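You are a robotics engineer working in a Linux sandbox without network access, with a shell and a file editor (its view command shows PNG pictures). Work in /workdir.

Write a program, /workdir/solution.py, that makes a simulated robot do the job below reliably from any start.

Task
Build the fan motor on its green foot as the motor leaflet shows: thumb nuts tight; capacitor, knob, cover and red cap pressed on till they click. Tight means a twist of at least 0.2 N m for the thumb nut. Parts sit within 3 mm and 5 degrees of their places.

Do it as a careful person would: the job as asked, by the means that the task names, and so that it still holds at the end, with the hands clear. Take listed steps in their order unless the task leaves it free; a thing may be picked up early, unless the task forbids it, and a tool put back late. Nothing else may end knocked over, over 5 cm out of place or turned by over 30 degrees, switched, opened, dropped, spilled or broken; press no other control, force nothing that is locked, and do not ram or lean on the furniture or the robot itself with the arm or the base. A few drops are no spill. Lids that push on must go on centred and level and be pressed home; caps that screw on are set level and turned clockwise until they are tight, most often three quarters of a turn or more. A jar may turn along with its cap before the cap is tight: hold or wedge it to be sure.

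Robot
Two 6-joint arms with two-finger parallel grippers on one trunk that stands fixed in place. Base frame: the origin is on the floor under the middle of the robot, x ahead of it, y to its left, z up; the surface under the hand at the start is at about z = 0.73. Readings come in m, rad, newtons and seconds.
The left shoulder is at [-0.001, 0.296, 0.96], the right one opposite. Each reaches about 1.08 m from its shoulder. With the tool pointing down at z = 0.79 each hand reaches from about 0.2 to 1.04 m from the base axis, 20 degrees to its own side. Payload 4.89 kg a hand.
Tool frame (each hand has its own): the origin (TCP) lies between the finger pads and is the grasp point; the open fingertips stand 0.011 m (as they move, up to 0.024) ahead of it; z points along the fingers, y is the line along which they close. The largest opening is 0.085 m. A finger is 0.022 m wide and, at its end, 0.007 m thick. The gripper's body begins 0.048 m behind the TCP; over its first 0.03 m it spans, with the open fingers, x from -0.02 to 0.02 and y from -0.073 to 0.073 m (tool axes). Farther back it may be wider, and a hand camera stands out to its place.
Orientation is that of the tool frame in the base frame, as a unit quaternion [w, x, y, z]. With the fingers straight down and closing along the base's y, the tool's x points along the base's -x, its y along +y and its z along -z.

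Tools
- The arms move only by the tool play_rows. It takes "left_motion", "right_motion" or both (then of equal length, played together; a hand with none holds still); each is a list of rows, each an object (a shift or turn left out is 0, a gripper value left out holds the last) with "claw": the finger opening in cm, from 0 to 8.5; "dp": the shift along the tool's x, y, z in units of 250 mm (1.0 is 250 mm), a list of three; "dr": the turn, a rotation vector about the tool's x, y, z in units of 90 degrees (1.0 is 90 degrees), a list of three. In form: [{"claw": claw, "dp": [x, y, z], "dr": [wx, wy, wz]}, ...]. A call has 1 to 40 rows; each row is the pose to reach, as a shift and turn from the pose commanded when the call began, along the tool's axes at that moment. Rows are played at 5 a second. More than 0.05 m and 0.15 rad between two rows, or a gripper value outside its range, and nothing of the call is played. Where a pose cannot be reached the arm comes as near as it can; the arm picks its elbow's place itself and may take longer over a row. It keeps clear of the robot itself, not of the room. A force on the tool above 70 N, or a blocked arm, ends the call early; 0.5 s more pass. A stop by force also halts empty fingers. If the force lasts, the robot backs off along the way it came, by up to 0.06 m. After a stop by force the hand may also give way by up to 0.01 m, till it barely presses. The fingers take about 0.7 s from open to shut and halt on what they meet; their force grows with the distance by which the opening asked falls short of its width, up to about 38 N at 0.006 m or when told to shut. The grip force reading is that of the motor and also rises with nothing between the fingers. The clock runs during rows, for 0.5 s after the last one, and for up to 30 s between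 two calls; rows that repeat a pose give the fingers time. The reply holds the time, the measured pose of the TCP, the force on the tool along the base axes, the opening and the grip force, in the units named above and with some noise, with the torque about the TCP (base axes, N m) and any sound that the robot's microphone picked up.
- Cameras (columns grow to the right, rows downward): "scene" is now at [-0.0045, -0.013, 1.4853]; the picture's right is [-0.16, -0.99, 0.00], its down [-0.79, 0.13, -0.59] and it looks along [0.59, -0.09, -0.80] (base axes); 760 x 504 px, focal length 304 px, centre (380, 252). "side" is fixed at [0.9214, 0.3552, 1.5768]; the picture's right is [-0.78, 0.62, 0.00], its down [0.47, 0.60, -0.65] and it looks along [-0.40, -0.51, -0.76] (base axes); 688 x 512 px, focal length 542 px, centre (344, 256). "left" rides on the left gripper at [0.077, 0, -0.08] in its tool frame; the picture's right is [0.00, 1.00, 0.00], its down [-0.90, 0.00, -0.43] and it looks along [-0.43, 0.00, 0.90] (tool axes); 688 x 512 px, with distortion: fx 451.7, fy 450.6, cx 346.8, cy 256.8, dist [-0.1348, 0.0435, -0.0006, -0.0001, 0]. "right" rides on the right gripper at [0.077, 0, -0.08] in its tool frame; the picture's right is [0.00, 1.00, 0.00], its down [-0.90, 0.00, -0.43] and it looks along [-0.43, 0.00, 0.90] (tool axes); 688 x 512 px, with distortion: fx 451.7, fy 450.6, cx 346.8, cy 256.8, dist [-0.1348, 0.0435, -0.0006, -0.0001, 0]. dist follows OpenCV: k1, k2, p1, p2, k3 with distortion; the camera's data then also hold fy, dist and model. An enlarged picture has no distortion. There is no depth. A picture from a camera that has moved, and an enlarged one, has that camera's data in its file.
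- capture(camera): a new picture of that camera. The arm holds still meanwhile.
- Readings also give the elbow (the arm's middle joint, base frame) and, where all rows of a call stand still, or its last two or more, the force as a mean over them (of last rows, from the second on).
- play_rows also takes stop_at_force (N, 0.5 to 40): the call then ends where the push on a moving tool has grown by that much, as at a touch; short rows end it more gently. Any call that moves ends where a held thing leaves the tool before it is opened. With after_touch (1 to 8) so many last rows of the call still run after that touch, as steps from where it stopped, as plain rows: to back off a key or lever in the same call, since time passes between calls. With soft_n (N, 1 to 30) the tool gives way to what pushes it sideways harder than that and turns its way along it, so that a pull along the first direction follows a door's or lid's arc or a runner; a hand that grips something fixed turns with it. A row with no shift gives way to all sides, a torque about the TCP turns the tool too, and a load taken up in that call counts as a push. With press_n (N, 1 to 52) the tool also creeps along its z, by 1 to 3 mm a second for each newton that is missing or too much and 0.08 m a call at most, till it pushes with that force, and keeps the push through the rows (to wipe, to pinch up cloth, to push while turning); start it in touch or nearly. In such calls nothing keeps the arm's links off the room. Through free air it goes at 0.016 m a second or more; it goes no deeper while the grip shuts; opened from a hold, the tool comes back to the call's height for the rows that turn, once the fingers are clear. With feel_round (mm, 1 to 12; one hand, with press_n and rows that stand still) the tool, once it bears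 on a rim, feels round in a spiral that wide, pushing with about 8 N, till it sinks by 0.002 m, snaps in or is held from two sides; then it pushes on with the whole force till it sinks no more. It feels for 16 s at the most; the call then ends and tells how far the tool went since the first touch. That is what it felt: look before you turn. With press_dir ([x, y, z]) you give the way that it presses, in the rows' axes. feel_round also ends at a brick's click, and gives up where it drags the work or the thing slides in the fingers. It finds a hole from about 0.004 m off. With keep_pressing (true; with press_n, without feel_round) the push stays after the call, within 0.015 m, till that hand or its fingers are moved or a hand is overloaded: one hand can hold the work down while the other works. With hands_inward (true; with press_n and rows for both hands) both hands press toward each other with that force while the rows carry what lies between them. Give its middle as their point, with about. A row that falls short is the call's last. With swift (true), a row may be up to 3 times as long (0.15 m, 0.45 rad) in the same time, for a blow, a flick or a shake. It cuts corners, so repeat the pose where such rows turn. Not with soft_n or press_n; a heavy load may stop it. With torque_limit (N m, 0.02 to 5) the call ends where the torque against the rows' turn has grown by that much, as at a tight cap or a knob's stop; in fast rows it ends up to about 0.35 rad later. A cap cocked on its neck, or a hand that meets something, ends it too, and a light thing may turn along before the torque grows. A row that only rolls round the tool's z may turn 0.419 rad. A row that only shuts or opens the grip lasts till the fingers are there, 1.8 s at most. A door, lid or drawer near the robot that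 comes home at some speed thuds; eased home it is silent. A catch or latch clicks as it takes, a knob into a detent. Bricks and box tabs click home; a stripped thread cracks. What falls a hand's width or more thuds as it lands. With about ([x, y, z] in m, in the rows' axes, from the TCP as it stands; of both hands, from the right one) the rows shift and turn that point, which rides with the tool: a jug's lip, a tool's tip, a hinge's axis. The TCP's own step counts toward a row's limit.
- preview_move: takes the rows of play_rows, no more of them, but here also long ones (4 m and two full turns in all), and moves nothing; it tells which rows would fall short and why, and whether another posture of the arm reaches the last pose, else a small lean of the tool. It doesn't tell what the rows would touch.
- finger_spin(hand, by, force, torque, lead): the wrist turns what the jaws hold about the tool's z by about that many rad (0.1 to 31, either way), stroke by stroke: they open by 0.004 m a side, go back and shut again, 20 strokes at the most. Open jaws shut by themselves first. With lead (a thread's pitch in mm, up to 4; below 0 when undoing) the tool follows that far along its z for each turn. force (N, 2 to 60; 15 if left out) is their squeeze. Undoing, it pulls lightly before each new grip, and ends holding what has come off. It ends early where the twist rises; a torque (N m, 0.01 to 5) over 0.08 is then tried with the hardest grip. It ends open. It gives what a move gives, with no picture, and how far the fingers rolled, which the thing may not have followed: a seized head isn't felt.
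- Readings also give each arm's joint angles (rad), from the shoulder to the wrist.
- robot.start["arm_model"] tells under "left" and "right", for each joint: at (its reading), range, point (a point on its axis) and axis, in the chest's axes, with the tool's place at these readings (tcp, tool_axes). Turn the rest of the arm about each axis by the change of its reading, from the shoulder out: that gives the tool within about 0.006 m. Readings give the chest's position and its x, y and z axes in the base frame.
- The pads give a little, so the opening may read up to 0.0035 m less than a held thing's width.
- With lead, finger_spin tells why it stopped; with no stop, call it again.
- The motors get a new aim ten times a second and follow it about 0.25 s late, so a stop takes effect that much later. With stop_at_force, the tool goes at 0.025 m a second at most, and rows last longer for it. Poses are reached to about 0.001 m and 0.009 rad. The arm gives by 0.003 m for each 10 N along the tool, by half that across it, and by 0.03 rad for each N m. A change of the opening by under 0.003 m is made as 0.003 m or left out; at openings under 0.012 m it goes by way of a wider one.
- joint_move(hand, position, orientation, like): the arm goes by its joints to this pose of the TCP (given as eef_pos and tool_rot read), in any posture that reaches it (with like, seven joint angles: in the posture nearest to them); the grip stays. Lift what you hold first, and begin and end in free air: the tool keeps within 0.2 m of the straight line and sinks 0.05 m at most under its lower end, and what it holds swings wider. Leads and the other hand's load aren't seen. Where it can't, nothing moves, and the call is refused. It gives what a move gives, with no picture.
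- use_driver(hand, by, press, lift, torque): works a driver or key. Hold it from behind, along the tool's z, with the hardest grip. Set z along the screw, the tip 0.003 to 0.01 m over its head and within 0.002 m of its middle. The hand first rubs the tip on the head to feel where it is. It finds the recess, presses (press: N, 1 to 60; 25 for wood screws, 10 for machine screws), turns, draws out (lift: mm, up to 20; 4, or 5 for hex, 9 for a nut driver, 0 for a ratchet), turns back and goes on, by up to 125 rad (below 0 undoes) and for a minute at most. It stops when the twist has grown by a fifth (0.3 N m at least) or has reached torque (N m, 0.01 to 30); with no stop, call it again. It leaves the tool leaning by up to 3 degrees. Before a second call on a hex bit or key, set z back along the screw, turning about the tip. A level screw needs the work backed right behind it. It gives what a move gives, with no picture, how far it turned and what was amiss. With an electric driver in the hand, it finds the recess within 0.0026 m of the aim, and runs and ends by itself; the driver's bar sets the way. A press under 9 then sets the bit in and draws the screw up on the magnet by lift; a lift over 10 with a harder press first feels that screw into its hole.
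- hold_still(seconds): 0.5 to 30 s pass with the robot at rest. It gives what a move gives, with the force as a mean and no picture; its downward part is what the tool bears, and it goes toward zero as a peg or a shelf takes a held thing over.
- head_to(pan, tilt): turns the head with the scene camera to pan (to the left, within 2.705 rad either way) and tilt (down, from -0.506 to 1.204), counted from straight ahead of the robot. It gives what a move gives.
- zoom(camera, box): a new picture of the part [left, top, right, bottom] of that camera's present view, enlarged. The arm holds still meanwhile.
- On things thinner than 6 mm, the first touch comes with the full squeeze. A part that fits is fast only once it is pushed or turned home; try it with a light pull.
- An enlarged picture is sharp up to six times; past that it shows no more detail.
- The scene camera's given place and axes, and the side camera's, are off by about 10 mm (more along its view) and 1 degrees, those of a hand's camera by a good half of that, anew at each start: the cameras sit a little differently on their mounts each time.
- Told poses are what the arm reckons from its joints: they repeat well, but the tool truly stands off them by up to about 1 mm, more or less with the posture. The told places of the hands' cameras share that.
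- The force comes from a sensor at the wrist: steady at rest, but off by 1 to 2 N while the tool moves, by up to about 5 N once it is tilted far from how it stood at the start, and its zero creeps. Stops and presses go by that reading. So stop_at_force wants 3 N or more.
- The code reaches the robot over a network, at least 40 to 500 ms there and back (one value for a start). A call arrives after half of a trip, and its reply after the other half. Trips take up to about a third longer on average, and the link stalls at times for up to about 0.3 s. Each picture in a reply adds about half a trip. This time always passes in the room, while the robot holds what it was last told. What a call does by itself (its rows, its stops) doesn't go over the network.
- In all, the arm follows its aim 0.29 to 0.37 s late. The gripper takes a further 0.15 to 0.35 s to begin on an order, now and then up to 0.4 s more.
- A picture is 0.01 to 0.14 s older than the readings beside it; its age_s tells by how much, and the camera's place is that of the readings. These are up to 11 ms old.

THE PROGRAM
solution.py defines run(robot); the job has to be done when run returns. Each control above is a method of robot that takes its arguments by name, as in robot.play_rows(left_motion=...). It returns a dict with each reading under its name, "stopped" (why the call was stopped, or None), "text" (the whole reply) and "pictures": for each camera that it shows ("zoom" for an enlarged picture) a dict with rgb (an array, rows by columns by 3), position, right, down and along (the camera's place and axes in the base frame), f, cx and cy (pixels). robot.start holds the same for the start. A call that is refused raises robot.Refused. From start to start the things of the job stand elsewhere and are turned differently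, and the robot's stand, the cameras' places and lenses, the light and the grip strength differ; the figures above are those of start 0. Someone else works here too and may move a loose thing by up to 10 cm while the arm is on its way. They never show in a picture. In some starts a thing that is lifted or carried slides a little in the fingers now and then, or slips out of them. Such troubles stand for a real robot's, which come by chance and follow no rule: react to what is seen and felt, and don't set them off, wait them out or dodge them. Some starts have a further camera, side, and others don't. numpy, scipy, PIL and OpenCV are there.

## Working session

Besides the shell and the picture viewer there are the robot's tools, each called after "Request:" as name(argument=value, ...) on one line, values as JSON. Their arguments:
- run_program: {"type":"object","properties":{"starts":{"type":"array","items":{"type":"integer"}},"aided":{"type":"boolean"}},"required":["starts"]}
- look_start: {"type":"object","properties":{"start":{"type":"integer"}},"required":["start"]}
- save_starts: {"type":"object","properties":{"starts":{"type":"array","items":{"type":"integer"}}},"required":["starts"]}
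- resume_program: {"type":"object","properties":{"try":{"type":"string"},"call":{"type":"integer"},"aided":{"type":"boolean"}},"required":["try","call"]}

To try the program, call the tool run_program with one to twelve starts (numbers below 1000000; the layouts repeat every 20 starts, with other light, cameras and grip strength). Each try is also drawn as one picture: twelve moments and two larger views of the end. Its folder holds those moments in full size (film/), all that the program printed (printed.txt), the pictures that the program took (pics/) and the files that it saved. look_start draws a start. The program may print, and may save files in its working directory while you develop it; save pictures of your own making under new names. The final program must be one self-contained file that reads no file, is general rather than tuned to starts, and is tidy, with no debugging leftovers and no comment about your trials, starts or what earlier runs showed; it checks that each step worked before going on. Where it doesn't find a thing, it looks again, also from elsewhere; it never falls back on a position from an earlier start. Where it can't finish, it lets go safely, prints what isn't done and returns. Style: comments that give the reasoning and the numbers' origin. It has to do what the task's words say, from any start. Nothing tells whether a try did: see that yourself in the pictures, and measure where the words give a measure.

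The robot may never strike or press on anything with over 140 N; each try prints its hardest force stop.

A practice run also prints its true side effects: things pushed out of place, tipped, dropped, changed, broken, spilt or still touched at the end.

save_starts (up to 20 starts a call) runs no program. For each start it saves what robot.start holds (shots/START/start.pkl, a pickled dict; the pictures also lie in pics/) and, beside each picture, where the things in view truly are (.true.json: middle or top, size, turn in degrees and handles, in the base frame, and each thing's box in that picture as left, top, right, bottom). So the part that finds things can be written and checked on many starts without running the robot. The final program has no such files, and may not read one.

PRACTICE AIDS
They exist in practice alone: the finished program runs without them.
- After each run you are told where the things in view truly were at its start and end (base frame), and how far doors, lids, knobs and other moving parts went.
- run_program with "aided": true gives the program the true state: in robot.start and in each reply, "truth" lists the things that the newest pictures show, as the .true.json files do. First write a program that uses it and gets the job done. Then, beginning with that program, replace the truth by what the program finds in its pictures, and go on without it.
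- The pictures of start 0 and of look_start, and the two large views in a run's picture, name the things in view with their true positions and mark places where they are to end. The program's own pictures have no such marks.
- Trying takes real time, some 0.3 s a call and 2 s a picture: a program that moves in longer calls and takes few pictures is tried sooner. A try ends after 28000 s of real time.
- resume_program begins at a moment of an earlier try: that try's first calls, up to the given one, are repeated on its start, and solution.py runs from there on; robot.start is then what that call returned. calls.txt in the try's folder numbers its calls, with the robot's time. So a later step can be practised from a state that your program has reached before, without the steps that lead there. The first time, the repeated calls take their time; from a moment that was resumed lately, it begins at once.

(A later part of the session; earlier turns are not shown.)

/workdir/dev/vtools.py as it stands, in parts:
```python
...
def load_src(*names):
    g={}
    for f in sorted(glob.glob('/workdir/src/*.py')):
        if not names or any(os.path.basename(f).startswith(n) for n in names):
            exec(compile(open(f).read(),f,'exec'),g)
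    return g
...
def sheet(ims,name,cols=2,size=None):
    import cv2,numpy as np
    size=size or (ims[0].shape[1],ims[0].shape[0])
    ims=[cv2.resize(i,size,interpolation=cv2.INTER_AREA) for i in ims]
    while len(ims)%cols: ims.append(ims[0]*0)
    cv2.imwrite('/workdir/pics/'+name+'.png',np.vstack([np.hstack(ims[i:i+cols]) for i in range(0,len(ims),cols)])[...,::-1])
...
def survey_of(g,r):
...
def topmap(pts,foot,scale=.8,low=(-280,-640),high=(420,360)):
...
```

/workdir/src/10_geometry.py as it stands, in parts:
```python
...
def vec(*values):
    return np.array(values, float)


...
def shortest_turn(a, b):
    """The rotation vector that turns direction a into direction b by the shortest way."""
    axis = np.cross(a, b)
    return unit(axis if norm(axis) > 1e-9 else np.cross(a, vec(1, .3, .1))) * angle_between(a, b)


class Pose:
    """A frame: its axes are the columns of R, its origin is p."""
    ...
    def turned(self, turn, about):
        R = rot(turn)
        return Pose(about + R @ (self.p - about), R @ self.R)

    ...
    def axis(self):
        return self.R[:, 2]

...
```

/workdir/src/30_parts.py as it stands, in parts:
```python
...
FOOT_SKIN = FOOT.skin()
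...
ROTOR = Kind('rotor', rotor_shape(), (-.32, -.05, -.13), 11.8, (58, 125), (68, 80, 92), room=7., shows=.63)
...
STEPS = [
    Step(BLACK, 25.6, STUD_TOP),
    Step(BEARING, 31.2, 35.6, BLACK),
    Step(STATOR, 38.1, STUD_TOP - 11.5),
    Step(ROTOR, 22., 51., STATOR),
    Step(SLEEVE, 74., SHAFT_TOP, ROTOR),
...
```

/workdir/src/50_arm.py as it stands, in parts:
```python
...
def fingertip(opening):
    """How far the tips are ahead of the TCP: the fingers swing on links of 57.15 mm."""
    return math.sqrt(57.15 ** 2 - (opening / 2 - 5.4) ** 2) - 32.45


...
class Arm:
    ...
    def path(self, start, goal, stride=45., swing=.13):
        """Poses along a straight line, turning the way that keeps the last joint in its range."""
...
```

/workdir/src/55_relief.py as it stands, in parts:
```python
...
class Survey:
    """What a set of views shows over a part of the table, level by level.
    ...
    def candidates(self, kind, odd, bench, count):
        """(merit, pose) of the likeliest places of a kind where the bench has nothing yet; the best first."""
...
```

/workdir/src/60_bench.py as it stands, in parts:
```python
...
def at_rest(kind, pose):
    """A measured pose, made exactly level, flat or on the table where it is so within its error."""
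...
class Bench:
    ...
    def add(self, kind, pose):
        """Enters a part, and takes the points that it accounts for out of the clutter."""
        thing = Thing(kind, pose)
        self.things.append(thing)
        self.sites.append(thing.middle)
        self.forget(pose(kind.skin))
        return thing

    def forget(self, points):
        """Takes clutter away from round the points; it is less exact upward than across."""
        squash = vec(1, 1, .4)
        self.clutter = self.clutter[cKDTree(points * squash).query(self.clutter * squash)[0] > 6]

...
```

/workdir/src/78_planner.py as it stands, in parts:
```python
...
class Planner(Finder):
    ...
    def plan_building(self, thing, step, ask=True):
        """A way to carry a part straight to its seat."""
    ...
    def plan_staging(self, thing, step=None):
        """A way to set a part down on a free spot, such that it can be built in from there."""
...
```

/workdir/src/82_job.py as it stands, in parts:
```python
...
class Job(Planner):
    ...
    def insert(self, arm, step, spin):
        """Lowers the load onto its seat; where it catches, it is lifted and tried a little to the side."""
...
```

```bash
        self.travel(arm, tool.backed(back), kind.wide)
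        view, blockers = arm.look(thing.middle, kind.radius + 8), bench.blockers(thing.middle, thing)
        prior = stiffness((3, 3, .2), (.003, .003, .1 if kind.period or thing.pose.tilt > .1 else 1e-4))
        seen = fit(kind.shape, thing.pose, [view], prior, (3, 2, 1.5, 1, .7, .5), blockers, pivot=kind.middle)
        merit = merit_of(kind, seen, [view], blockers, .6)
        log(f'hover: merit {merit:.2f} colour {colour_match(kind, seen, [view]):.2f} moved', seen.p - thing.pose.p, pz(seen))  # DEV
        dbg(f'hover {kind.name} {merit:.2f}', view, [(kind.shape, seen)], blockers)  # DEV
        if merit < (.45 if thing.examined else .7) or norm(seen(kind.middle) - thing.middle) > 4:
            thing.failures.pop()
            self.look_again(thing)
            raise Setback(f'the {kind.name} was not as it had been seen')
        thing.pose = seen
        tool = seen.spun(plan.take.spin) @ plan.hold
        arm.move(arm.toward(tool.backed(back - 15)))
        if not arm.feel(tool) and norm(arm.pose.p - tool.p) > 2:
            log('blocked', arm.pose.p - tool.p)  # DEV
            arm.move(arm.aim.backed(back), stride=15.)
            self.look_again(thing)
            raise Setback(f'the fingers met something on their way to the {kind.name}')
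        log('at grasp: err', arm.pose.p - tool.p)  # DEV
        arm.grip(0)
        # From here on the part's frame is the one that suits the fingers; shutting, they centre it.
        held = arm.pose.inv() @ seen
        arm.load, arm.held = thing, held.shifted(-Y * held(Z * kind.band[1])[1])
        bench.things.remove(thing)
        self.check_load(arm)
        arm.move(arm.aim.shifted(Z * 25), stride=10.)
        self.check_load(arm)

    def sight_load(self, arm):
        """Measures how the part lies in the fingers; True if that is as it was thought to."""
        kind, due = arm.load.kind, arm.pose @ arm.held
        view = arm.look(due(kind.middle), kind.radius + 10)
        due = arm.pose @ arm.held
        grip = due.inv()(arm.pose(Z * (fingertip(kind.width) - 4))) * Z
        tight, loose = stiffness((1, .5, .4), (.008, .02, .02), arm.pose.R), stiffness((3, .7, 3), (.01, .15, .15), arm.pose.R)
        starts = [(due.spun(by), tight, 1.) for by in ((0, -.13, .13, -.26, .26, -.39, .39) if kind.period else (0,))]
        starts += [(due.turned(arm.pose.R[:, 1] * by, due(grip)).shifted(arm.pose.axis * down), loose, .88)
                   for by, down in ((0, 0), (-.15, 0), (.15, 0), (0, 3))]
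        found = []
        for start, prior, odds in starts:
            seen = fit(kind.shape, start, [view], prior, (3, 2, 1.5, 1, .7, .5, .4), pivot=grip, every=2)
            found.append((odds * support(kind.shape, seen, [view]) / kind.shows, seen))
        merit, seen = max(found, key=first)
        slide, swing = norm(seen(grip) - due(grip)), angle_between(seen.axis, due.axis)
        log(f'in hand: merit {merit:.2f} {np.array([m for m, _ in found])} shift', (seen(grip) - due(grip)) @ arm.pose.R, 'turn', np.degrees(rotvec(seen.R @ due.R.T)) @ arm.pose.R)  # DEV
        dbg(f'held {kind.name} {merit:.2f}', view, [(kind.shape, seen)])  # DEV
        if merit > .5:
            arm.held = arm.pose.inv() @ seen
        return merit > .5 and slide < 2.5 and swing < .06

    def sight_seat(self, arm, step):
        """Measures the foot and the part's mate; gives the seat where it is entered and where it ends."""
        bench, load = self.bench, [(arm.load.kind.shape, arm.pose @ arm.held)]
        view, blockers = arm.look(), bench.blockers(bench.foot.p, FOOT) + load
        foot = fit(FOOT, bench.foot, [view], stiffness((2, 2, .1), (1e-4, 1e-4, .02)), (3, 2, 1.5, 1, .7, .5), blockers)
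        quality = support(FOOT, foot, [view], blockers)
        log(f'foot: support {quality:.2f} shift', foot.p - bench.foot.p, 'turn %.2f' % math.degrees(foot.yaw - bench.foot.yaw))  # DEV
        dbg(f'foot {quality:.2f}', view, [(FOOT, foot)] + [(t.kind.shape, t.pose) for t in bench.things if t.built], blockers)  # DEV
        if quality < .3:
            raise Setback('the foot is not where it was')
        bench.move_foot(foot)
        seat = foot @ step.seat
        if not step.mate:
            return seat, seat
        mate = next(thing for thing in bench.things if thing.built and thing.kind is step.mate)
        kind = mate.kind
        top = mate.pose(Z * kind.height)
        view = arm.look(top - Z * 10, 35) if kind is ROTOR else arm.look(mate.middle, kind.radius + 5)
        # The rotor stands in its lower bearing, and may lean within the stator.
        prior, pivot = standing(kind, .6, .15, .02, .015 if kind is ROTOR else .003), Z * 14 * (kind is ROTOR)
        blockers = bench.blockers(top, mate) + load
        seen = fit(kind.shape, mate.pose, [view], prior, (2, 1.5, 1, .7, .5, .4), blockers, pivot=pivot)
        log(f'mate: support {support(kind.shape, seen, [view], blockers):.2f} top moved', seen(Z * kind.height) - top, 'off', foot.inv()(seen(Z * kind.height)) - step.seat.p)  # DEV
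        dbg('mate', view, [(kind.shape, seen)], blockers)  # DEV
        mate.pose = seen
        if step.kind is COVER:
            seat = seat.spun(wrap(seen.yaw - seat.yaw, PI))
        entry = seat.shifted((seen(Z * kind.height) - seat.p) * [1, 1, 0])
        return entry, seat if step.kind is SILVER else entry

    def let_go(self, arm):
        """Opens the fingers a little and draws them straight up; the part is entered where it was let go."""
        thing, kind = arm.load, arm.load.kind
        thing.pose, arm.load = arm.pose @ arm.held, None
        self.bench.things.append(thing)
        arm.grip(min(kind.wide, kind.width + 6))
        self.draw_back(arm, thing)
        return thing

    def draw_back(self, arm, thing):
        cloud = self.bench.cloud()
        top = cloud[np.linalg.norm((cloud - thing.middle)[:, :2], axis=1) < 60, 2].max()
        lift = max(top + 20 - arm.aim(hand_skin(round(arm.opening)))[:, 2].min(), 20)
        arm.move(arm.aim.shifted(Z * lift), stride=15.)

    def set_down(self, arm, pose):
        """Lowers the load till it stands on the table, or on the board if that is there."""
        self.travel(arm, pose.shifted(Z * 25) @ arm.held.inv())
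        self.sight_load(arm)
        arm.move(arm.toward(pose.shifted(Z * 18) @ arm.held.inv()))
        arm.feel(pose.shifted(-Z * 8) @ arm.held.inv(), 4.)
        self.bench.used.append(pose(arm.load.kind.middle))
        return self.let_go(arm)

    def stage(self, thing, plan):
        self.pick_up(thing, plan)
        self.set_down(plan.arm, plan.put.frame.spun(-plan.take.spin))
        thing.failures = []
        self.look_again(thing)

    def insert(self, arm, step, spin):
        """Lowers the load onto its seat; where it catches, it is lifted and tried a little to the side."""
        kind = step.kind

        def tool(seat, height):
            return seat.spun(spin).shifted(Z * height) @ arm.held.inv()

        # From 35 mm up the camera sees past the part to its mate.
        self.travel(arm, tool(self.bench.foot @ step.seat, step.entry + (35 if step.mate is ROTOR else 12)))
        steady = self.sight_load(arm)
        entry, seat = self.sight_seat(arm, step)
        # A click or a thread holds a part a little above its seat.
        high = {'click': step.entry - .8, 'screw': 8.}.get(step.finish, 1.5)
        across = unit(arm.pose.R[:, 1] * [1, 1, 0])
        along = np.cross(across, Z)
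        for dx, dy in ((0, 0), (.8, 0), (-.8, 0), (0, .8), (0, -.8), (1.6, 0), (-1.6, 0), (0, 1.6), (0, -1.6)):
            aside = dx * along + dy * across
            arm.move(arm.toward(tool(entry.shifted(aside), step.entry + 4)))
            if seat is not entry and arm.feel(tool(entry.shifted(aside), step.entry - 12)) or seat is entry:
                if seat is not entry:
                    arm.move(arm.toward(tool(seat.shifted(aside), step.entry - 13)))
                arm.feel(tool(seat.shifted(aside), -3))
            self.check_load(arm)
            height = (arm.pose @ arm.held).p[2] - seat.p[2]
            log(f'down {dx} {dy}: height {height:.2f} off', ((arm.pose @ arm.held).p - seat.p)[:2], 'force', arm.force, steady)  # DEV
            if height < high:
                return
            arm.move(arm.aim.shifted(Z * (step.entry + 4 - height)), stride=15.)
        raise Setback(f'the {kind.name} would not go onto its seat')

    def click_home(self, arm, step, clicks):
        """Pushes the load down, harder each time, till it clicks."""
        for force in (12, 20, 28, 36):
            if arm.clicks > clicks:
                break
            height = (arm.pose @ arm.held).p[2] - TABLE - step.seat.p[2]
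            # The arm gives by 0.3 mm for each N.
            arm.feel(arm.pose.shifted(-Z * (height + 2 + .35 * force)), force)
            log(f'pressed {force}: height', (arm.pose @ arm.held).p[2] - TABLE - step.seat.p[2], arm.clicks - clicks)  # DEV
        return arm.clicks > clicks

    def screw_down(self, arm, step):
        """Turns the nut in strokes of nearly a whole turn till it is tight."""
        kind, nut = step.kind, arm.pose @ arm.held
        tool = upright(nut.p + Z * (kind.tips[0] + fingertip(kind.width)), lean_and_yaw(arm.pose.R)[1]) @ Pose(R=DOWN)
        arm.grip(kind.width + 6)
        arm.move(arm.toward(tool))
        arm.held = arm.pose.inv() @ nut
        for stroke in range(14):
            arm.grip(kind.width + 6)
            arm.roll(arm.twist(arm.aim) - 2.8)
            zero = arm.torque[2]
            arm.grip(0)
            self.check_load(arm)
            # The thread's pitch is just under 1 mm.
            free = arm.roll(5.6, .85, torque_limit=.15)
            log(f'stroke {stroke} free {free} twist {arm.twist(arm.pose):.2f} height {(arm.pose @ arm.held).p[2] - TABLE - 100:.2f}', arm.force, arm.torque)  # DEV
            if not free and self.tighten(arm, zero):
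                return True
        return False

    def tighten(self, arm, zero):
        """Turns on in short steps, reading the twist at rest; it grows by about 0.3 N m for each rad."""
        twist = best = 0.
        while arm.twist(arm.aim) > -2.7 and twist < .3:
            arm.roll(min(np.clip(2 * (.33 - twist), .12, .35), arm.twist(arm.aim) + 2.85), rest=2)
            before, twist = twist, arm.torque[2] - zero
            best = max(best, twist)
            log(f'   tighten {twist:.3f} at {arm.twist(arm.pose):.2f}')  # DEV
            # Where it grows no more, the fingers slip.
            if best > .24 and twist < before + .01:
                break
        return best > .24

    def sits(self, arm, thing, step):
        """Looks whether a part that was let go is on its seat, and notes how it sits."""
        bench, kind = self.bench, thing.kind
        view, blockers = arm.look(thing.middle, kind.radius + 20), bench.blockers(thing.middle, thing)
        seat = bench.foot @ step.seat
        seat = seat.spun(thing.pose.yaw - seat.yaw - (wrap(thing.pose.yaw - seat.yaw, kind.period) if kind.period else 0))
        seen = fit(kind.shape, seat, [view], standing(kind, .7, .7, .02, .02), (1.5, 1, .7, .5), blockers, pivot=kind.middle)
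        merit = support(kind.shape, seen, [view], blockers) / kind.shows
        log(f'after: merit {merit:.2f} rel. seat', seat.inv()(seen.p), 'tilt %.1f' % math.degrees(seen.tilt))  # DEV
        dbg(f'built {kind.name} {merit:.2f}', view, [(kind.shape, seen)], blockers)  # DEV
        thing.pose = seen.shifted(Z * (seat.p[2] - seen.p[2])) if merit > .6 and kind is not ROTOR else seat
        return merit > .4

    def attempt(self, step):
        """Builds a part in, or brings it a stage nearer to that."""
        thing = self.choose(step.kind)
        plan = self.plan_building(thing, step)
        if not plan:
            plan = self.plan_staging(thing, step)
            if not plan:
                thing, plan = self.plan_room(thing)
            log_plan('stage', thing, plan)  # DEV
            self.stage(thing, plan)
            return
        log_plan('build', thing, plan)  # DEV
        arm, clicks = plan.arm, plan.arm.clicks
        spin = plan.put.frame.yaw - (self.bench.foot @ step.seat).yaw - plan.take.spin
        self.pick_up(thing, plan)
        self.insert(arm, step, spin)
        fast = self.screw_down(arm, step) if step.finish == 'screw' else (
            self.click_home(arm, step, clicks) if step.finish == 'click' else True)
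        self.let_go(arm)
        thing.built, step.thing = True, thing
        ok = self.sits(arm, thing, step)
        if not (ok and fast): print('  DOUBT', step.kind.name, ok, fast)  # DEV

    def plan_room(self, thing):
        """A neighbour that hems a part in, and a way to move it aside."""
        skin = cKDTree(thing.pose(thing.kind.skin))
        gaps = [(skin.query(other.pose(other.kind.skin))[0].min(), other) for other in self.bench.things
                if other is not thing and not other.built]
        for gap, other in sorted(gaps, key=first):
            plan = self.plan_staging(other) if gap < 60 else None
            if plan:
                return other, plan
        self.look_again(thing)
        raise Setback(f'no way was found to take the {thing.kind.name}')

    def recover(self):
        """After a setback, sets down what is still held and looks for what was lost."""
        for arm in self.arms:
            thing = arm.load
            if not thing:
                continue
            if arm.opening > thing.kind.width - 6 and arm.opening < thing.kind.width + 3:
                spot = self.bench.free_spots(thing.kind, None)[0]
                self.set_down(arm, upright(spot, (arm.pose @ arm.held).yaw))
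            else:
                thing.pose, arm.load = arm.pose @ arm.held, None
                arm.grip(thing.kind.wide)
                arm.move(arm.aim.shifted(Z * 40), stride=15.)
                thing.pose = thing.pose.shifted(Z * (TABLE - thing.kind.bottom(thing.pose)))
            self.look_again(thing)

    def build(self):
        if not self.bench.foot:  # DEV
            self.take_stock(self.wanted(), self.get_bearings())
        for step in STEPS:
            if not step.thing: save_state(self, STEPS.index(step))  # DEV
            for _ in range(12):
                if step.thing:
                    break
                try:
                    self.recover()
                    self.attempt(step)
                except Setback as setback:
                    print(f'Trying again: {setback}.')
                    log('SETBACK', setback)  # DEV
            if not step.thing:
                raise Setback(f'the {step.kind.name} could not be built in')
            if STEPS.index(step) == OPT.get('last'): return  # DEV


def run(robot):
    job = Job(robot)
    job = dev_job(robot)  # DEV
    try:
        job.build()
        print('The fan motor is built.')
    except Setback as setback:
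        print(f'Stopped: {setback}. Not built in: {", ".join(kind.name for kind in job.wanted())}.')
    except Exception: log(traceback.format_exc()); print(traceback.format_exc()[-700:])  # DEV
    for arm in job.arms:
        job.park(arm)
E
python - <<'E'
s=open('/workdir/dev/harness.py').read()
i=s.index('def save_state')
s=s[:i]+'''OPT = json.load(open('/workdir/dev/opt.json'))
def save_state(job, tag):
    b = job.bench
    st = dict(n=job.robot.n, foot=plain(b.foot), clutter=b.clutter.astype(np.float32), sites=b.sites, used=b.used,
              things=[(t.kind.name, plain(t.pose), t.built, t.examined) for t in b.things],
              steps=[b.things.index(s.thing) if s.thing else None for s in STEPS],
              arms=[(plain(a.mount), plain(a.aim), a.bias, a.wood, a.lens.p, a.lens.R, a.focal) for a in job.arms])
    pickle.dump(st, open(f'state_{tag}.pkl', 'wb')); log(f'== state {tag} after call {job.robot.n} t={job.robot.t}')
    json.dump(dict(t=job.robot.t, p=job.arms[0].pose.p.tolist()), open(f'state_{tag}.json', 'w'))
def load_state(job, path):
    st = pickle.load(open(path, 'rb')); b = job.bench; job.robot.n = st['n']
    b.foot = Pose(*st['foot']); b.clutter = st['clutter'].astype(float); b.things = []; b.sites = st['sites']; b.used = st['used']
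    for name, P, built, ex in st['things']:
        t = Thing(KINDS_BY_NAME[name], Pose(*P)); t.built = built; t.examined = ex; b.things.append(t)
    for s, i in zip(STEPS, st['steps']): s.thing = None if i is None else b.things[i]
    for a, (m, aim, bias, wood, lp, lR, f) in zip(job.arms, st['arms']):
        a.mount = Pose(*m); a.aim = Pose(*aim); a.bias = bias; a.wood = wood; a.lens = Pose(lp, lR); a.focal = f; a.pose = a.pose.shifted(bias)
def dev_job(robot):
    proxy = Proxy(robot)
    if robot.start['time_s'] > 1:
        proxy.start = dict(robot.start); proxy.start['pictures'] = pickle.load(open('/workdir/shots/0/start.pkl', 'rb'))['pictures']
    job = Job(proxy)
    if robot.start['time_s'] > 1: load_state(job, '/workdir/runs/' + OPT['resume'])
    return job
NDUMP = [0]
def dump_views(views, name):
    NDUMP[0] += 1; os.makedirs('views', exist_ok=True); log(f'dump {NDUMP[0]} {name}')
    pickle.dump([dict(png=cv2.imencode('.png', v.rgb)[1], camera=plain(v.camera), tool=plain(v.tool), opening=v.opening, f=v.f, centre=v.centre, wood=v.arm.wood) for v in views], open(f'views/{NDUMP[0]}_{name}.pkl', 'wb'))
def log_plan(what, thing, plan):
    lean = math.degrees(math.atan2(-plan.hold.axis[0], -plan.hold.axis[2]))
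    log(f'PLAN {what} {thing.kind.name} {plan.arm.side} lean {lean:.0f} tip {plan.hold(Z * fingertip(thing.kind.width))[2]:.1f} crowd {plan.take.crowding:.2f} {plan.put.crowding:.2f}\\n    take', pz(plan.take.tool), '\\n    put', pz(plan.put.tool))
'''
s=s.replace("s.truth = robot.start.get('truth')","s.t = 0").replace("            if r.get('truth'): s.truth = r['truth']\n","            s.t = r.get('time_s', s.t)\n")
s=s.replace("            log(line)\n","            if name != 'preview_move' or 'fall short' in r['text']: log(line)\n")
open('/workdir/dev/harness.py','w').write(s)
E
echo '{}' > dev/opt.json
cat > dev/mk.sh <<'E'
#!/bin/bash
# usage: mk.sh [final]   -> solution.py ; lines ending in "# DEV" and the harness are left out of the final build
cd /workdir; python - "$@" <<'P'
import sys,glob
final='final' in sys.argv
parts=[open(f).read().strip('\n') for f in sorted(glob.glob('src/*.py'))]
if final: parts=['\n'.join(l for l in p.split('\n') if not l.endswith('# DEV')) for p in parts]
else: parts.append(open('dev/harness.py').read())
open('solution.py','w').write('\n\n\n'.join(parts)+'\n')
P
python -m py_compile solution.py
E
head -5 runs/017_start0/calls.txt; grep -c . runs/017_start0/calls.txt; grep -n preview runs/013_start0/calls.txt | head -3; df -h /workdir | tail -1; du -sh runs
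```

```text
1 3.8 s play_rows
2 5.8 s play_rows
3 8.2 s play_rows
4 8.4 s zoom
5 10.6 s play_rows
62
23:23 45.5 s preview_move
39:39 77.4 s preview_move
55:55 101.4 s preview_move
/dev/vda        252G  2.8G   79G   4% /
1.1G	runs
```

```bash
cd /workdir; cat > dev/t17.py <<'E'
import sys;sys.path.insert(0,'dev')
from vtools import *
G=load_src();globals().update(G)
np.set_printoptions(precision=1,suppress=True,linewidth=200)
K={k.name:k for k in G.values() if isinstance(k,Kind)}
class Fake:
    start=pickle.load(open('shots/0/start.pkl','rb'))
    def preview_move(s,**k): return {'text':'ok'}
ims=[]
for s in sys.argv[1:]:
    fp,fR,th,rel=pickle.load(open(f'dev/scene{s}.pkl','rb'))
    job=Job(Fake());b=job.bench;b.foot=Pose(fp,fR);b.clutter=rel;b.forget(b.foot(FOOT_SKIN))
    for a in job.arms: a.aim=a.pose=a.rest
    for n,p,R in th:
        P=Pose(p,R)
        if P.tilt<.25 and n!='cover': P=P.turned(shortest_turn(P.axis,Z),P(K[n].middle))
        b.add(K[n],at_rest(K[n],P))
    extra={'8':(ROTOR,(594,152,751.7),90,None),'12':(ROTOR,(509.5,88,751.7),90,None),'13':(ROTOR,(868,181,767),58.5,0)}.get(s)
    if extra:
        S,foot=survey_of(G,int(s));at=vec(*extra[1]);sv=Survey(S,at-90,at+90)
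        b.add(ROTOR,at_rest(ROTOR,max(sv.candidates(ROTOR,False,b,4)+sv.candidates(ROTOR,True,b,20),key=first)[1]))
    ims.append(topmap(b.clutter,b.foot,.6))
    out=[]
    for st in STEPS:
        loose=[t for t in b.things if t.kind is st.kind and not t.built]
        if not loose: out.append('-');continue
        th=loose[0];t=time.time();p=job.plan_building(th,st);w=''
        if not p: p=job.plan_staging(th,st);w='STAGE '
        d=time.time()-t
        if p:
            lean=math.degrees(math.atan2(-p.hold.axis[0],-p.hold.axis[2]))
            if w or lean or p.take.crowding>.5 or (s==sys.argv[1]): print(s,w+st.kind.name,th.middle,round(math.degrees(th.pose.tilt)),p.arm.side,f'lean {lean:.0f} tip {p.hold(Z*fingertip(st.kind.width))[2]:.1f} tilts {math.degrees(p.take.tilt):.0f} {math.degrees(p.put.tilt):.0f} crowd {p.take.crowding:.2f} {p.put.crowding:.2f} {d:.1f}s',p.put.frame.p if w else '')
        else: print(s,'NO PLAN',st.kind.name,th.middle,f'{d:.1f}s')
        th.pose=b.foot@st.seat;th.built=True
sheet(ims,'t',3)
E
(python dev/t17.py 0 1 2 6 7 8 > /tmp/a.txt 2>&1 &  python dev/t17.py 9 10 11 12 13 19 > /tmp/b.txt 2>&1; wait); cat /tmp/a.txt; tail -n +18 /tmp/b.txt
```

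```text
0 NO PLAN black end shield [391.6   1.7 742. ] 0.6s
0 NO PLAN bearing [ 646.2 -305.8  744.9] 0.9s
0 stator [425.1 189.5 750.6] 0 right lean -0 tip 20.0 tilts 0 0 crowd 0.32 0.00 0.3s 
0 rotor [662.4 -28.8 792.5] 0 left lean -0 tip 68.0 tilts 0 0 crowd 0.00 0.00 0.5s 
0 NO PLAN sleeve [ 454.1 -495.6  735.2] 0.9s
0 bearing [ 689.7 -151.3  735. ] 0 right lean -0 tip 2.5 tilts 0 0 crowd 1.35 0.05 0.3s 
0 silver end shield [531. 122. 751.] 0 right lean -0 tip 33.5 tilts 0 0 crowd 0.13 0.04 0.1s 
0 STAGE thumb nut [ 362.5 -310.8  737. ] 0 left lean 17 tip 6.2 tilts 17 17 crowd 0.40 0.00 1.1s [500.  50. 730.]
0 thumb nut [ 830.8 -439.6  737. ] 0 right lean -0 tip 6.0 tilts 0 0 crowd 0.39 0.07 0.2s 
0 STAGE thumb nut [ 511.1 -289.8  747.9] 0 right lean 56 tip 12.9 tilts 56 56 crowd 1.12 0.00 1.0s [730. -70. 730.]
0 STAGE thumb nut [429.1 -87.9 737. ] 0 left lean 56 tip 12.9 tilts 56 56 crowd 1.43 0.11 1.4s [500.  50. 730.]
0 knob [ 591.7 -500.5  737.5] 0 right lean -0 tip 6.0 tilts 0 0 crowd 0.80 0.05 0.3s 
0 NO PLAN capacitor [ 357.2 -245.8  742.6] 0.9s
0 terminal block [ 740.3 -474.   737.5] 0 right lean -0 tip 8.0 tilts 0 0 crowd 0.85 0.61 0.1s 
0 NO PLAN cover [ 384.6 -382.   740. ] 0.5s
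0 STAGE collar [ 420.4 -165.9  733.8] 0 left lean -17 tip 6.9 tilts 17 17 crowd 0.70 0.00 1.3s [730. -70. 730.]
0 fan [664.2 180.2 740. ] 0 right lean -0 tip 16.0 tilts 0 0 crowd 0.10 0.03 0.4s 
0 red cap [ 724.6 -425.6  736. ] 0 right lean -0 tip 2.5 tilts 0 0 crowd 0.08 0.55 0.3s 
1 NO PLAN black end shield [254.1 227.4 742. ] 0.6s
1 STAGE bearing [ 303.6 -234.2  744.5] 0 left lean -46 tip 13.0 tilts 46 46 crowd 2.81 0.00 2.1s [530.  30. 730.]
1 NO PLAN stator [265.9  73.5 750.6] 1.9s
1 STAGE sleeve [ 325.6 -151.1  744.2] 0 left lean -17 tip 6.2 tilts 17 17 crowd 0.66 0.00 2.1s [530.  30. 730.]
1 STAGE bearing [282.3 -36.2 735. ] 0 left lean 46 tip 13.0 tilts 46 46 crowd 0.77 0.00 1.4s [530.  30. 730.]
1 STAGE thumb nut [ 521.  -273.2  747.1] 0 right lean 36 tip 7.3 tilts 36 36 crowd 0.28 0.00 1.0s [530.  30. 730.]
1 STAGE thumb nut [ 325.8 -291.   747. ] 0 left lean 56 tip 12.9 tilts 56 56 crowd 0.76 0.00 1.4s [530.  30. 730.]
1 NO PLAN thumb nut [550.2 128.2 737. ] 1.5s
1 NO PLAN knob [ 479.1 -349.5  737.5] 1.5s
1 NO PLAN capacitor [ 241.5 -307.3  742.6] 0.9s
1 NO PLAN terminal block [ 538.6 -223.7  743.3] 0.5s
1 NO PLAN cover [ 391.7 -274.3  750.5] 0.6s
1 NO PLAN collar [543.5 -37.  733.8] 1.1s
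1 STAGE red cap [566.8  85.  736. ] 0 right lean -17 tip 6.2 tilts 17 17 crowd 1.74 0.00 1.1s [530.  30. 730.]
2 NO PLAN black end shield [437.4 179.9 742. ] 0.8s
2 NO PLAN bearing [447.8  81.  735. ] 1.7s
2 NO PLAN stator [458.6 -14.8 750.6] 1.8s
2 NO PLAN sleeve [ 630.5 -209.7  744.7] 0.9s
2 STAGE bearing [ 696.7 -365.3  740.5] 22 right lean 17 tip 7.0 tilts 11 17 crowd 0.13 0.00 0.8s [ 420. -120.  730.]
2 NO PLAN thumb nut [ 438.6 -196.5  737. ] 1.4s
2 NO PLAN thumb nut [757.2  53.3 737. ] 1.2s
2 NO PLAN thumb nut [ 678.3 -151.4  747.5] 1.0s
2 knob [ 769.  -259.7  737.5] 0 right lean -0 tip 6.0 tilts 0 0 crowd 0.76 0.05 0.3s 
2 NO PLAN capacitor [ 753.2 -131.   742.6] 0.8s
2 NO PLAN terminal block [ 565.  -395.4  737.5] 0.3s
2 cover [ 404.4 -261.5  740. ] 0 right lean -0 tip 13.0 tilts 0 0 crowd 2.88 0.05 0.1s 
2 STAGE collar [754.4 -35.  733.8] 0 left lean -17 tip 6.9 tilts 17 17 crowd 0.41 0.00 1.3s [ 420. -120.  730.]
2 NO PLAN fan [787.1 272.9 740. ] 3.8s
2 STAGE red cap [ 437.9 -325.4  736. ] 0 left lean 17 tip 6.2 tilts 17 17 crowd 0.37 0.00 1.2s [ 420. -120.  730.]
6 NO PLAN black end shield [430.3 157.2 742. ] 0.6s
6 NO PLAN bearing [ 512.2 -257.2  745.5] 1.2s
6 NO PLAN stator [689.3 119.3 750.6] 1.7s
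6 sleeve [ 404.3 -127.3  735.2] 0 left lean -0 tip 5.5 tilts 0 0 crowd 1.07 0.26 0.6s 
6 NO PLAN bearing [ 532.3 -179.2  745.3] 1.0s
6 STAGE silver end shield [487.7 288.4 751. ] 0 right lean -17 tip 34.5 tilts 17 17 crowd 0.25 0.00 1.2s [ 740. -150.  730.]
6 NO PLAN thumb nut [ 381.2 -172.6  737. ] 1.1s
6 thumb nut [ 779.7 -283.5  737. ] 0 right lean -0 tip 6.0 tilts 0 0 crowd 1.04 0.07 0.2s 
6 NO PLAN thumb nut [ 534.3 -358.1  737. ] 0.9s
6 NO PLAN thumb nut [672.8  12.3 737. ] 1.5s
6 knob [ 364.4 -251.4  737.5] 0 left lean -0 tip 6.0 tilts 0 0 crowd 2.30 0.05 0.3s 
6 NO PLAN capacitor [438.2 -54.9 742.6] 1.0s
6 NO PLAN terminal block [ 798.2 -228.4  737.5] 0.5s
6 NO PLAN cover [530.9 -80.6 745.9] 0.6s
6 STAGE collar [378.4 -81.2 733.8] 0 left lean 36 tip 9.3 tilts 36 36 crowd 0.82 0.00 1.2s [560. 210. 730.]
7 NO PLAN black end shield [357.5  45.7 742. ] 0.6s
7 NO PLAN bearing [ 344.7 -154.2  735. ] 1.5s
7 STAGE sleeve [ 698.7 -438.   735.2] 0 right lean 17 tip 6.2 tilts 17 17 crowd 0.64 0.00 1.9s [590. 190. 730.]
7 silver end shield [458.8 181.9 751. ] 0 right lean -0 tip 33.5 tilts 0 0 crowd 0.58 0.03 0.2s 
7 NO PLAN thumb nut [ 412.4 -151.6  737. ] 1.4s
7 NO PLAN thumb nut [ 505.9 -334.8  747.9] 1.1s
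7 NO PLAN thumb nut [ 330.1 -255.2  737. ] 1.1s
7 NO PLAN thumb nut [ 456.8 -353.   747.7] 0.9s
7 NO PLAN capacitor [652.7 -65.4 742.6] 1.1s
7 NO PLAN terminal block [316.9 -76.2 737.5] 0.4s
7 STAGE collar [ 470.3 -454.3  733.8] 0 right lean 17 tip 6.9 tilts 17 17 crowd 0.61 0.00 1.3s [590. 190. 730.]
7 NO PLAN red cap [ 663.4 -172.7  736. ] 1.1s
8 NO PLAN black end shield [271.7 133.1 742. ] 0.6s
8 bearing [ 228.8 -315.1  735. ] 0 left lean -0 tip 5.5 tilts 0 0 crowd 1.08 1.55 0.4s 
8 rotor [594.  151.9 751.7] 90 left lean -46 tip 75.7 tilts 52 46 crowd 1.39 0.00 0.7s 
8 NO PLAN sleeve [194.8  43.8 735.2] 0.9s
8 NO PLAN bearing [ 355.3 -151.9  745.4] 1.2s
8 STAGE thumb nut [237.8 -25.2 737. ] 0 left lean 56 tip 12.9 tilts 56 56 crowd 3.61 0.00 1.2s [550.  90. 730.]
8 STAGE thumb nut [ 225.7 -137.7  737. ] 0 right lean 56 tip 12.9 tilts 56 56 crowd 2.22 0.00 1.2s [550.  90. 730.]
8 thumb nut [267.9  43.7 737. ] 0 right lean -0 tip 6.0 tilts 0 0 crowd 1.53 0.07 0.3s 
8 NO PLAN thumb nut [539.3   1.2 737. ] 1.0s
8 NO PLAN capacitor [ 542.9 -279.9  747.9] 1.6s
8 NO PLAN terminal block [ 396.5 -361.   737.5] 0.5s
8 NO PLAN cover [ 438.3 -163.7  750.9] 0.6s
8 NO PLAN collar [ 648.3 -207.5  733.8] 0.9s
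8 NO PLAN fan [510.2 315.4 740. ] 4.6s
8 NO PLAN red cap [ 457.  -100.   746.1] 1.0s
10 NO PLAN black end shield [475.8 187.1 742. ] 0.9s
10 STAGE bearing [733.8  31.1 735. ] 0 right lean -36 tip 9.9 tilts 36 36 crowd 0.41 0.00 2.1s [750. -40. 730.]
10 NO PLAN sleeve [ 790.4 -369.9  735.2] 0.8s
10 NO PLAN thumb nut [ 694.3 -226.1  747.5] 1.0s
10 STAGE thumb nut [ 410.4 -266.1  737. ] 0 left lean 46 tip 9.2 tilts 46 46 crowd 1.24 0.00 1.2s [440. 120. 730.]
10 NO PLAN thumb nut [ 576.9 -222.1  747.7] 0.8s
10 NO PLAN thumb nut [753. 123. 737.] 1.1s
10 knob [ 761.8 -289.2  737.5] 0 right lean -0 tip 6.0 tilts 0 0 crowd 0.76 0.05 0.4s 
10 NO PLAN capacitor [454.1 -29.  742.6] 1.0s
10 NO PLAN terminal block [ 588.6 -391.1  737.5] 0.3s
10 NO PLAN cover [ 426.9 -175.3  740. ] 0.5s
10 STAGE collar [492.   72.8 733.8] 0 left lean 17 tip 6.9 tilts 17 17 crowd 2.21 0.00 1.9s [720. 100. 730.]
10 NO PLAN red cap [442.7 -98.1 736. ] 1.1s
11 NO PLAN black end shield [392.2  17.3 742. ] 0.6s
11 NO PLAN bearing [383.5 -64.5 735. ] 1.1s
11 NO PLAN rotor [777.   50.  751.7] 1.3s
11 sleeve [ 353.4 -309.3  735.2] 0 left lean -0 tip 5.5 tilts 0 0 crowd 2.43 0.26 0.8s 
11 NO PLAN bearing [698.3 -45.7 735. ] 1.5s
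11 NO PLAN thumb nut [ 607.7 -496.5  737. ] 1.2s
11 NO PLAN thumb nut [ 660.7 -381.4  747.3] 0.9s
11 NO PLAN thumb nut [ 641.  -270.   747.8] 1.0s
11 NO PLAN thumb nut [ 657.8 -165.3  737. ] 1.4s
11 knob [ 706.9 -322.   737.5] 0 right lean -0 tip 6.0 tilts 0 0 crowd 0.67 0.05 0.4s 
11 NO PLAN capacitor [ 676.4 -475.8  742.6] 0.9s
11 NO PLAN terminal block [ 499.3 -446.8  748.8] 0.3s
11 NO PLAN cover [ 452.7 -120.9  740. ] 0.6s
11 STAGE collar [ 403.6 -266.1  733.8] 0 right lean 56 tip 14.3 tilts 56 56 crowd 3.18 0.00 1.5s [ 370. -170.  730.]
11 NO PLAN red cap [ 717.5 -144.9  736. ] 0.9s
12 NO PLAN black end shield [377.7  35.7 742. ] 0.6s
12 STAGE bearing [ 398.9 -381.3  745.1] 0 right lean 36 tip 9.9 tilts 36 36 crowd 0.75 0.00 1.7s [640. -80. 730.]
12 NO PLAN rotor [509.   88.  751.7] 2.3s
12 NO PLAN sleeve [ 462.5 -271.6  745.2] 1.0s
12 STAGE bearing [ 323.2 -119.4  735. ] 0 right lean 46 tip 13.0 tilts 46 46 crowd 1.60 0.00 1.5s [640. -80. 730.]
12 NO PLAN thumb nut [ 542.7 -317.3  747.7] 1.0s
12 STAGE thumb nut [ 668.7 -324.8  737. ] 0 right lean 56 tip 12.9 tilts 56 56 crowd 1.36 0.00 1.5s [640. -80. 730.]
12 NO PLAN thumb nut [ 401.3 -212.   737. ] 1.4s
12 NO PLAN thumb nut [ 329.6 -303.8  737. ] 1.1s
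12 STAGE knob [ 745.9 -401.7  737.5] 0 right lean 36 tip 7.2 tilts 36 36 crowd 1.14 0.00 2.0s [640. -80. 730.]
12 NO PLAN capacitor [ 545.9 -468.   749. ] 0.8s
12 NO PLAN terminal block [ 401.1 -125.3  737.5] 0.4s
12 STAGE collar [ 322.4 -386.8  733.8] 0 left lean -17 tip 6.9 tilts 17 17 crowd 1.09 0.00 1.2s [640. -80. 730.]
12 NO PLAN red cap [ 585.9 -435.3  746.8] 0.7s
13 NO PLAN black end shield [497.4 217.8 742. ] 0.8s
13 NO PLAN bearing [ 670.9 -206.9  745.3] 1.2s
13 NO PLAN stator [611.4 235.7 750.6] 2.4s
13 NO PLAN rotor [882.1 170.9 753.8] 0.9s
13 NO PLAN sleeve [ 584.2 -208.8  745.4] 0.8s
13 NO PLAN bearing [ 917.1 -243.9  735. ] 3.4s
13 NO PLAN thumb nut [ 687.4 -283.5  747.5] 1.0s
13 STAGE thumb nut [ 778.6 -273.4  747.3] 0 right lean 56 tip 12.9 tilts 56 56 crowd 0.73 0.01 3.0s [500. 120. 730.]
13 NO PLAN thumb nut [548.    7.3 737. ] 1.2s
13 NO PLAN thumb nut [ 738.3 -168.4  747.4] 0.9s
13 NO PLAN capacitor [ 722.1 -338.1  742.6] 0.9s
13 NO PLAN terminal block [475.6 -70.  737.5] 0.3s
13 cover [ 484.9 -296.7  740. ] 0 right lean -0 tip 13.0 tilts 0 0 crowd 0.82 0.05 0.1s 
13 NO PLAN collar [491.2  60.1 733.8] 0.9s
13 NO PLAN fan [755.3 297.5 740. ] 3.8s
13 NO PLAN red cap [791.1 -60.8 736. ] 0.8s
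19 NO PLAN black end shield [ 277.1 -165.5  742. ] 0.5s
19 NO PLAN bearing [ 630.5 -459.1  735. ] 1.1s
19 NO PLAN sleeve [ 564.6 -471.8  735.2] 0.8s
19 STAGE bearing [ 287.3 -448.1  735. ] 0 right lean 46 tip 13.0 tilts 46 46 crowd 1.47 0.00 1.2s [ 610. -180.  730.]
19 NO PLAN thumb nut [619.1 -94.4 737. ] 1.0s
19 STAGE thumb nut [ 367.6 -440.1  748.5] 0 left lean -36 tip 7.3 tilts 36 36 crowd 0.85 0.00 1.0s [ 610. -180.  730.]
19 NO PLAN thumb nut [ 296.6 -333.9  737. ] 1.0s
19 NO PLAN capacitor [ 388.8 -313.3  752.7] 1.2s
19 NO PLAN terminal block [ 347.6 -252.3  748.5] 0.3s
19 NO PLAN cover [ 602.3 -366.9  744.7] 0.4s
19 STAGE collar [ 249.5 -268.8  733.8] 0 left lean -17 tip 6.9 tilts 17 17 crowd 0.92 0.00 1.0s [ 610. -180.  730.]
19 STAGE red cap [ 425.4 -429.7  746.7] 0 right lean -17 tip 6.2 tilts 17 17 crowd 3.61 0.00 1.0s [ 600. -180.  730.]
```

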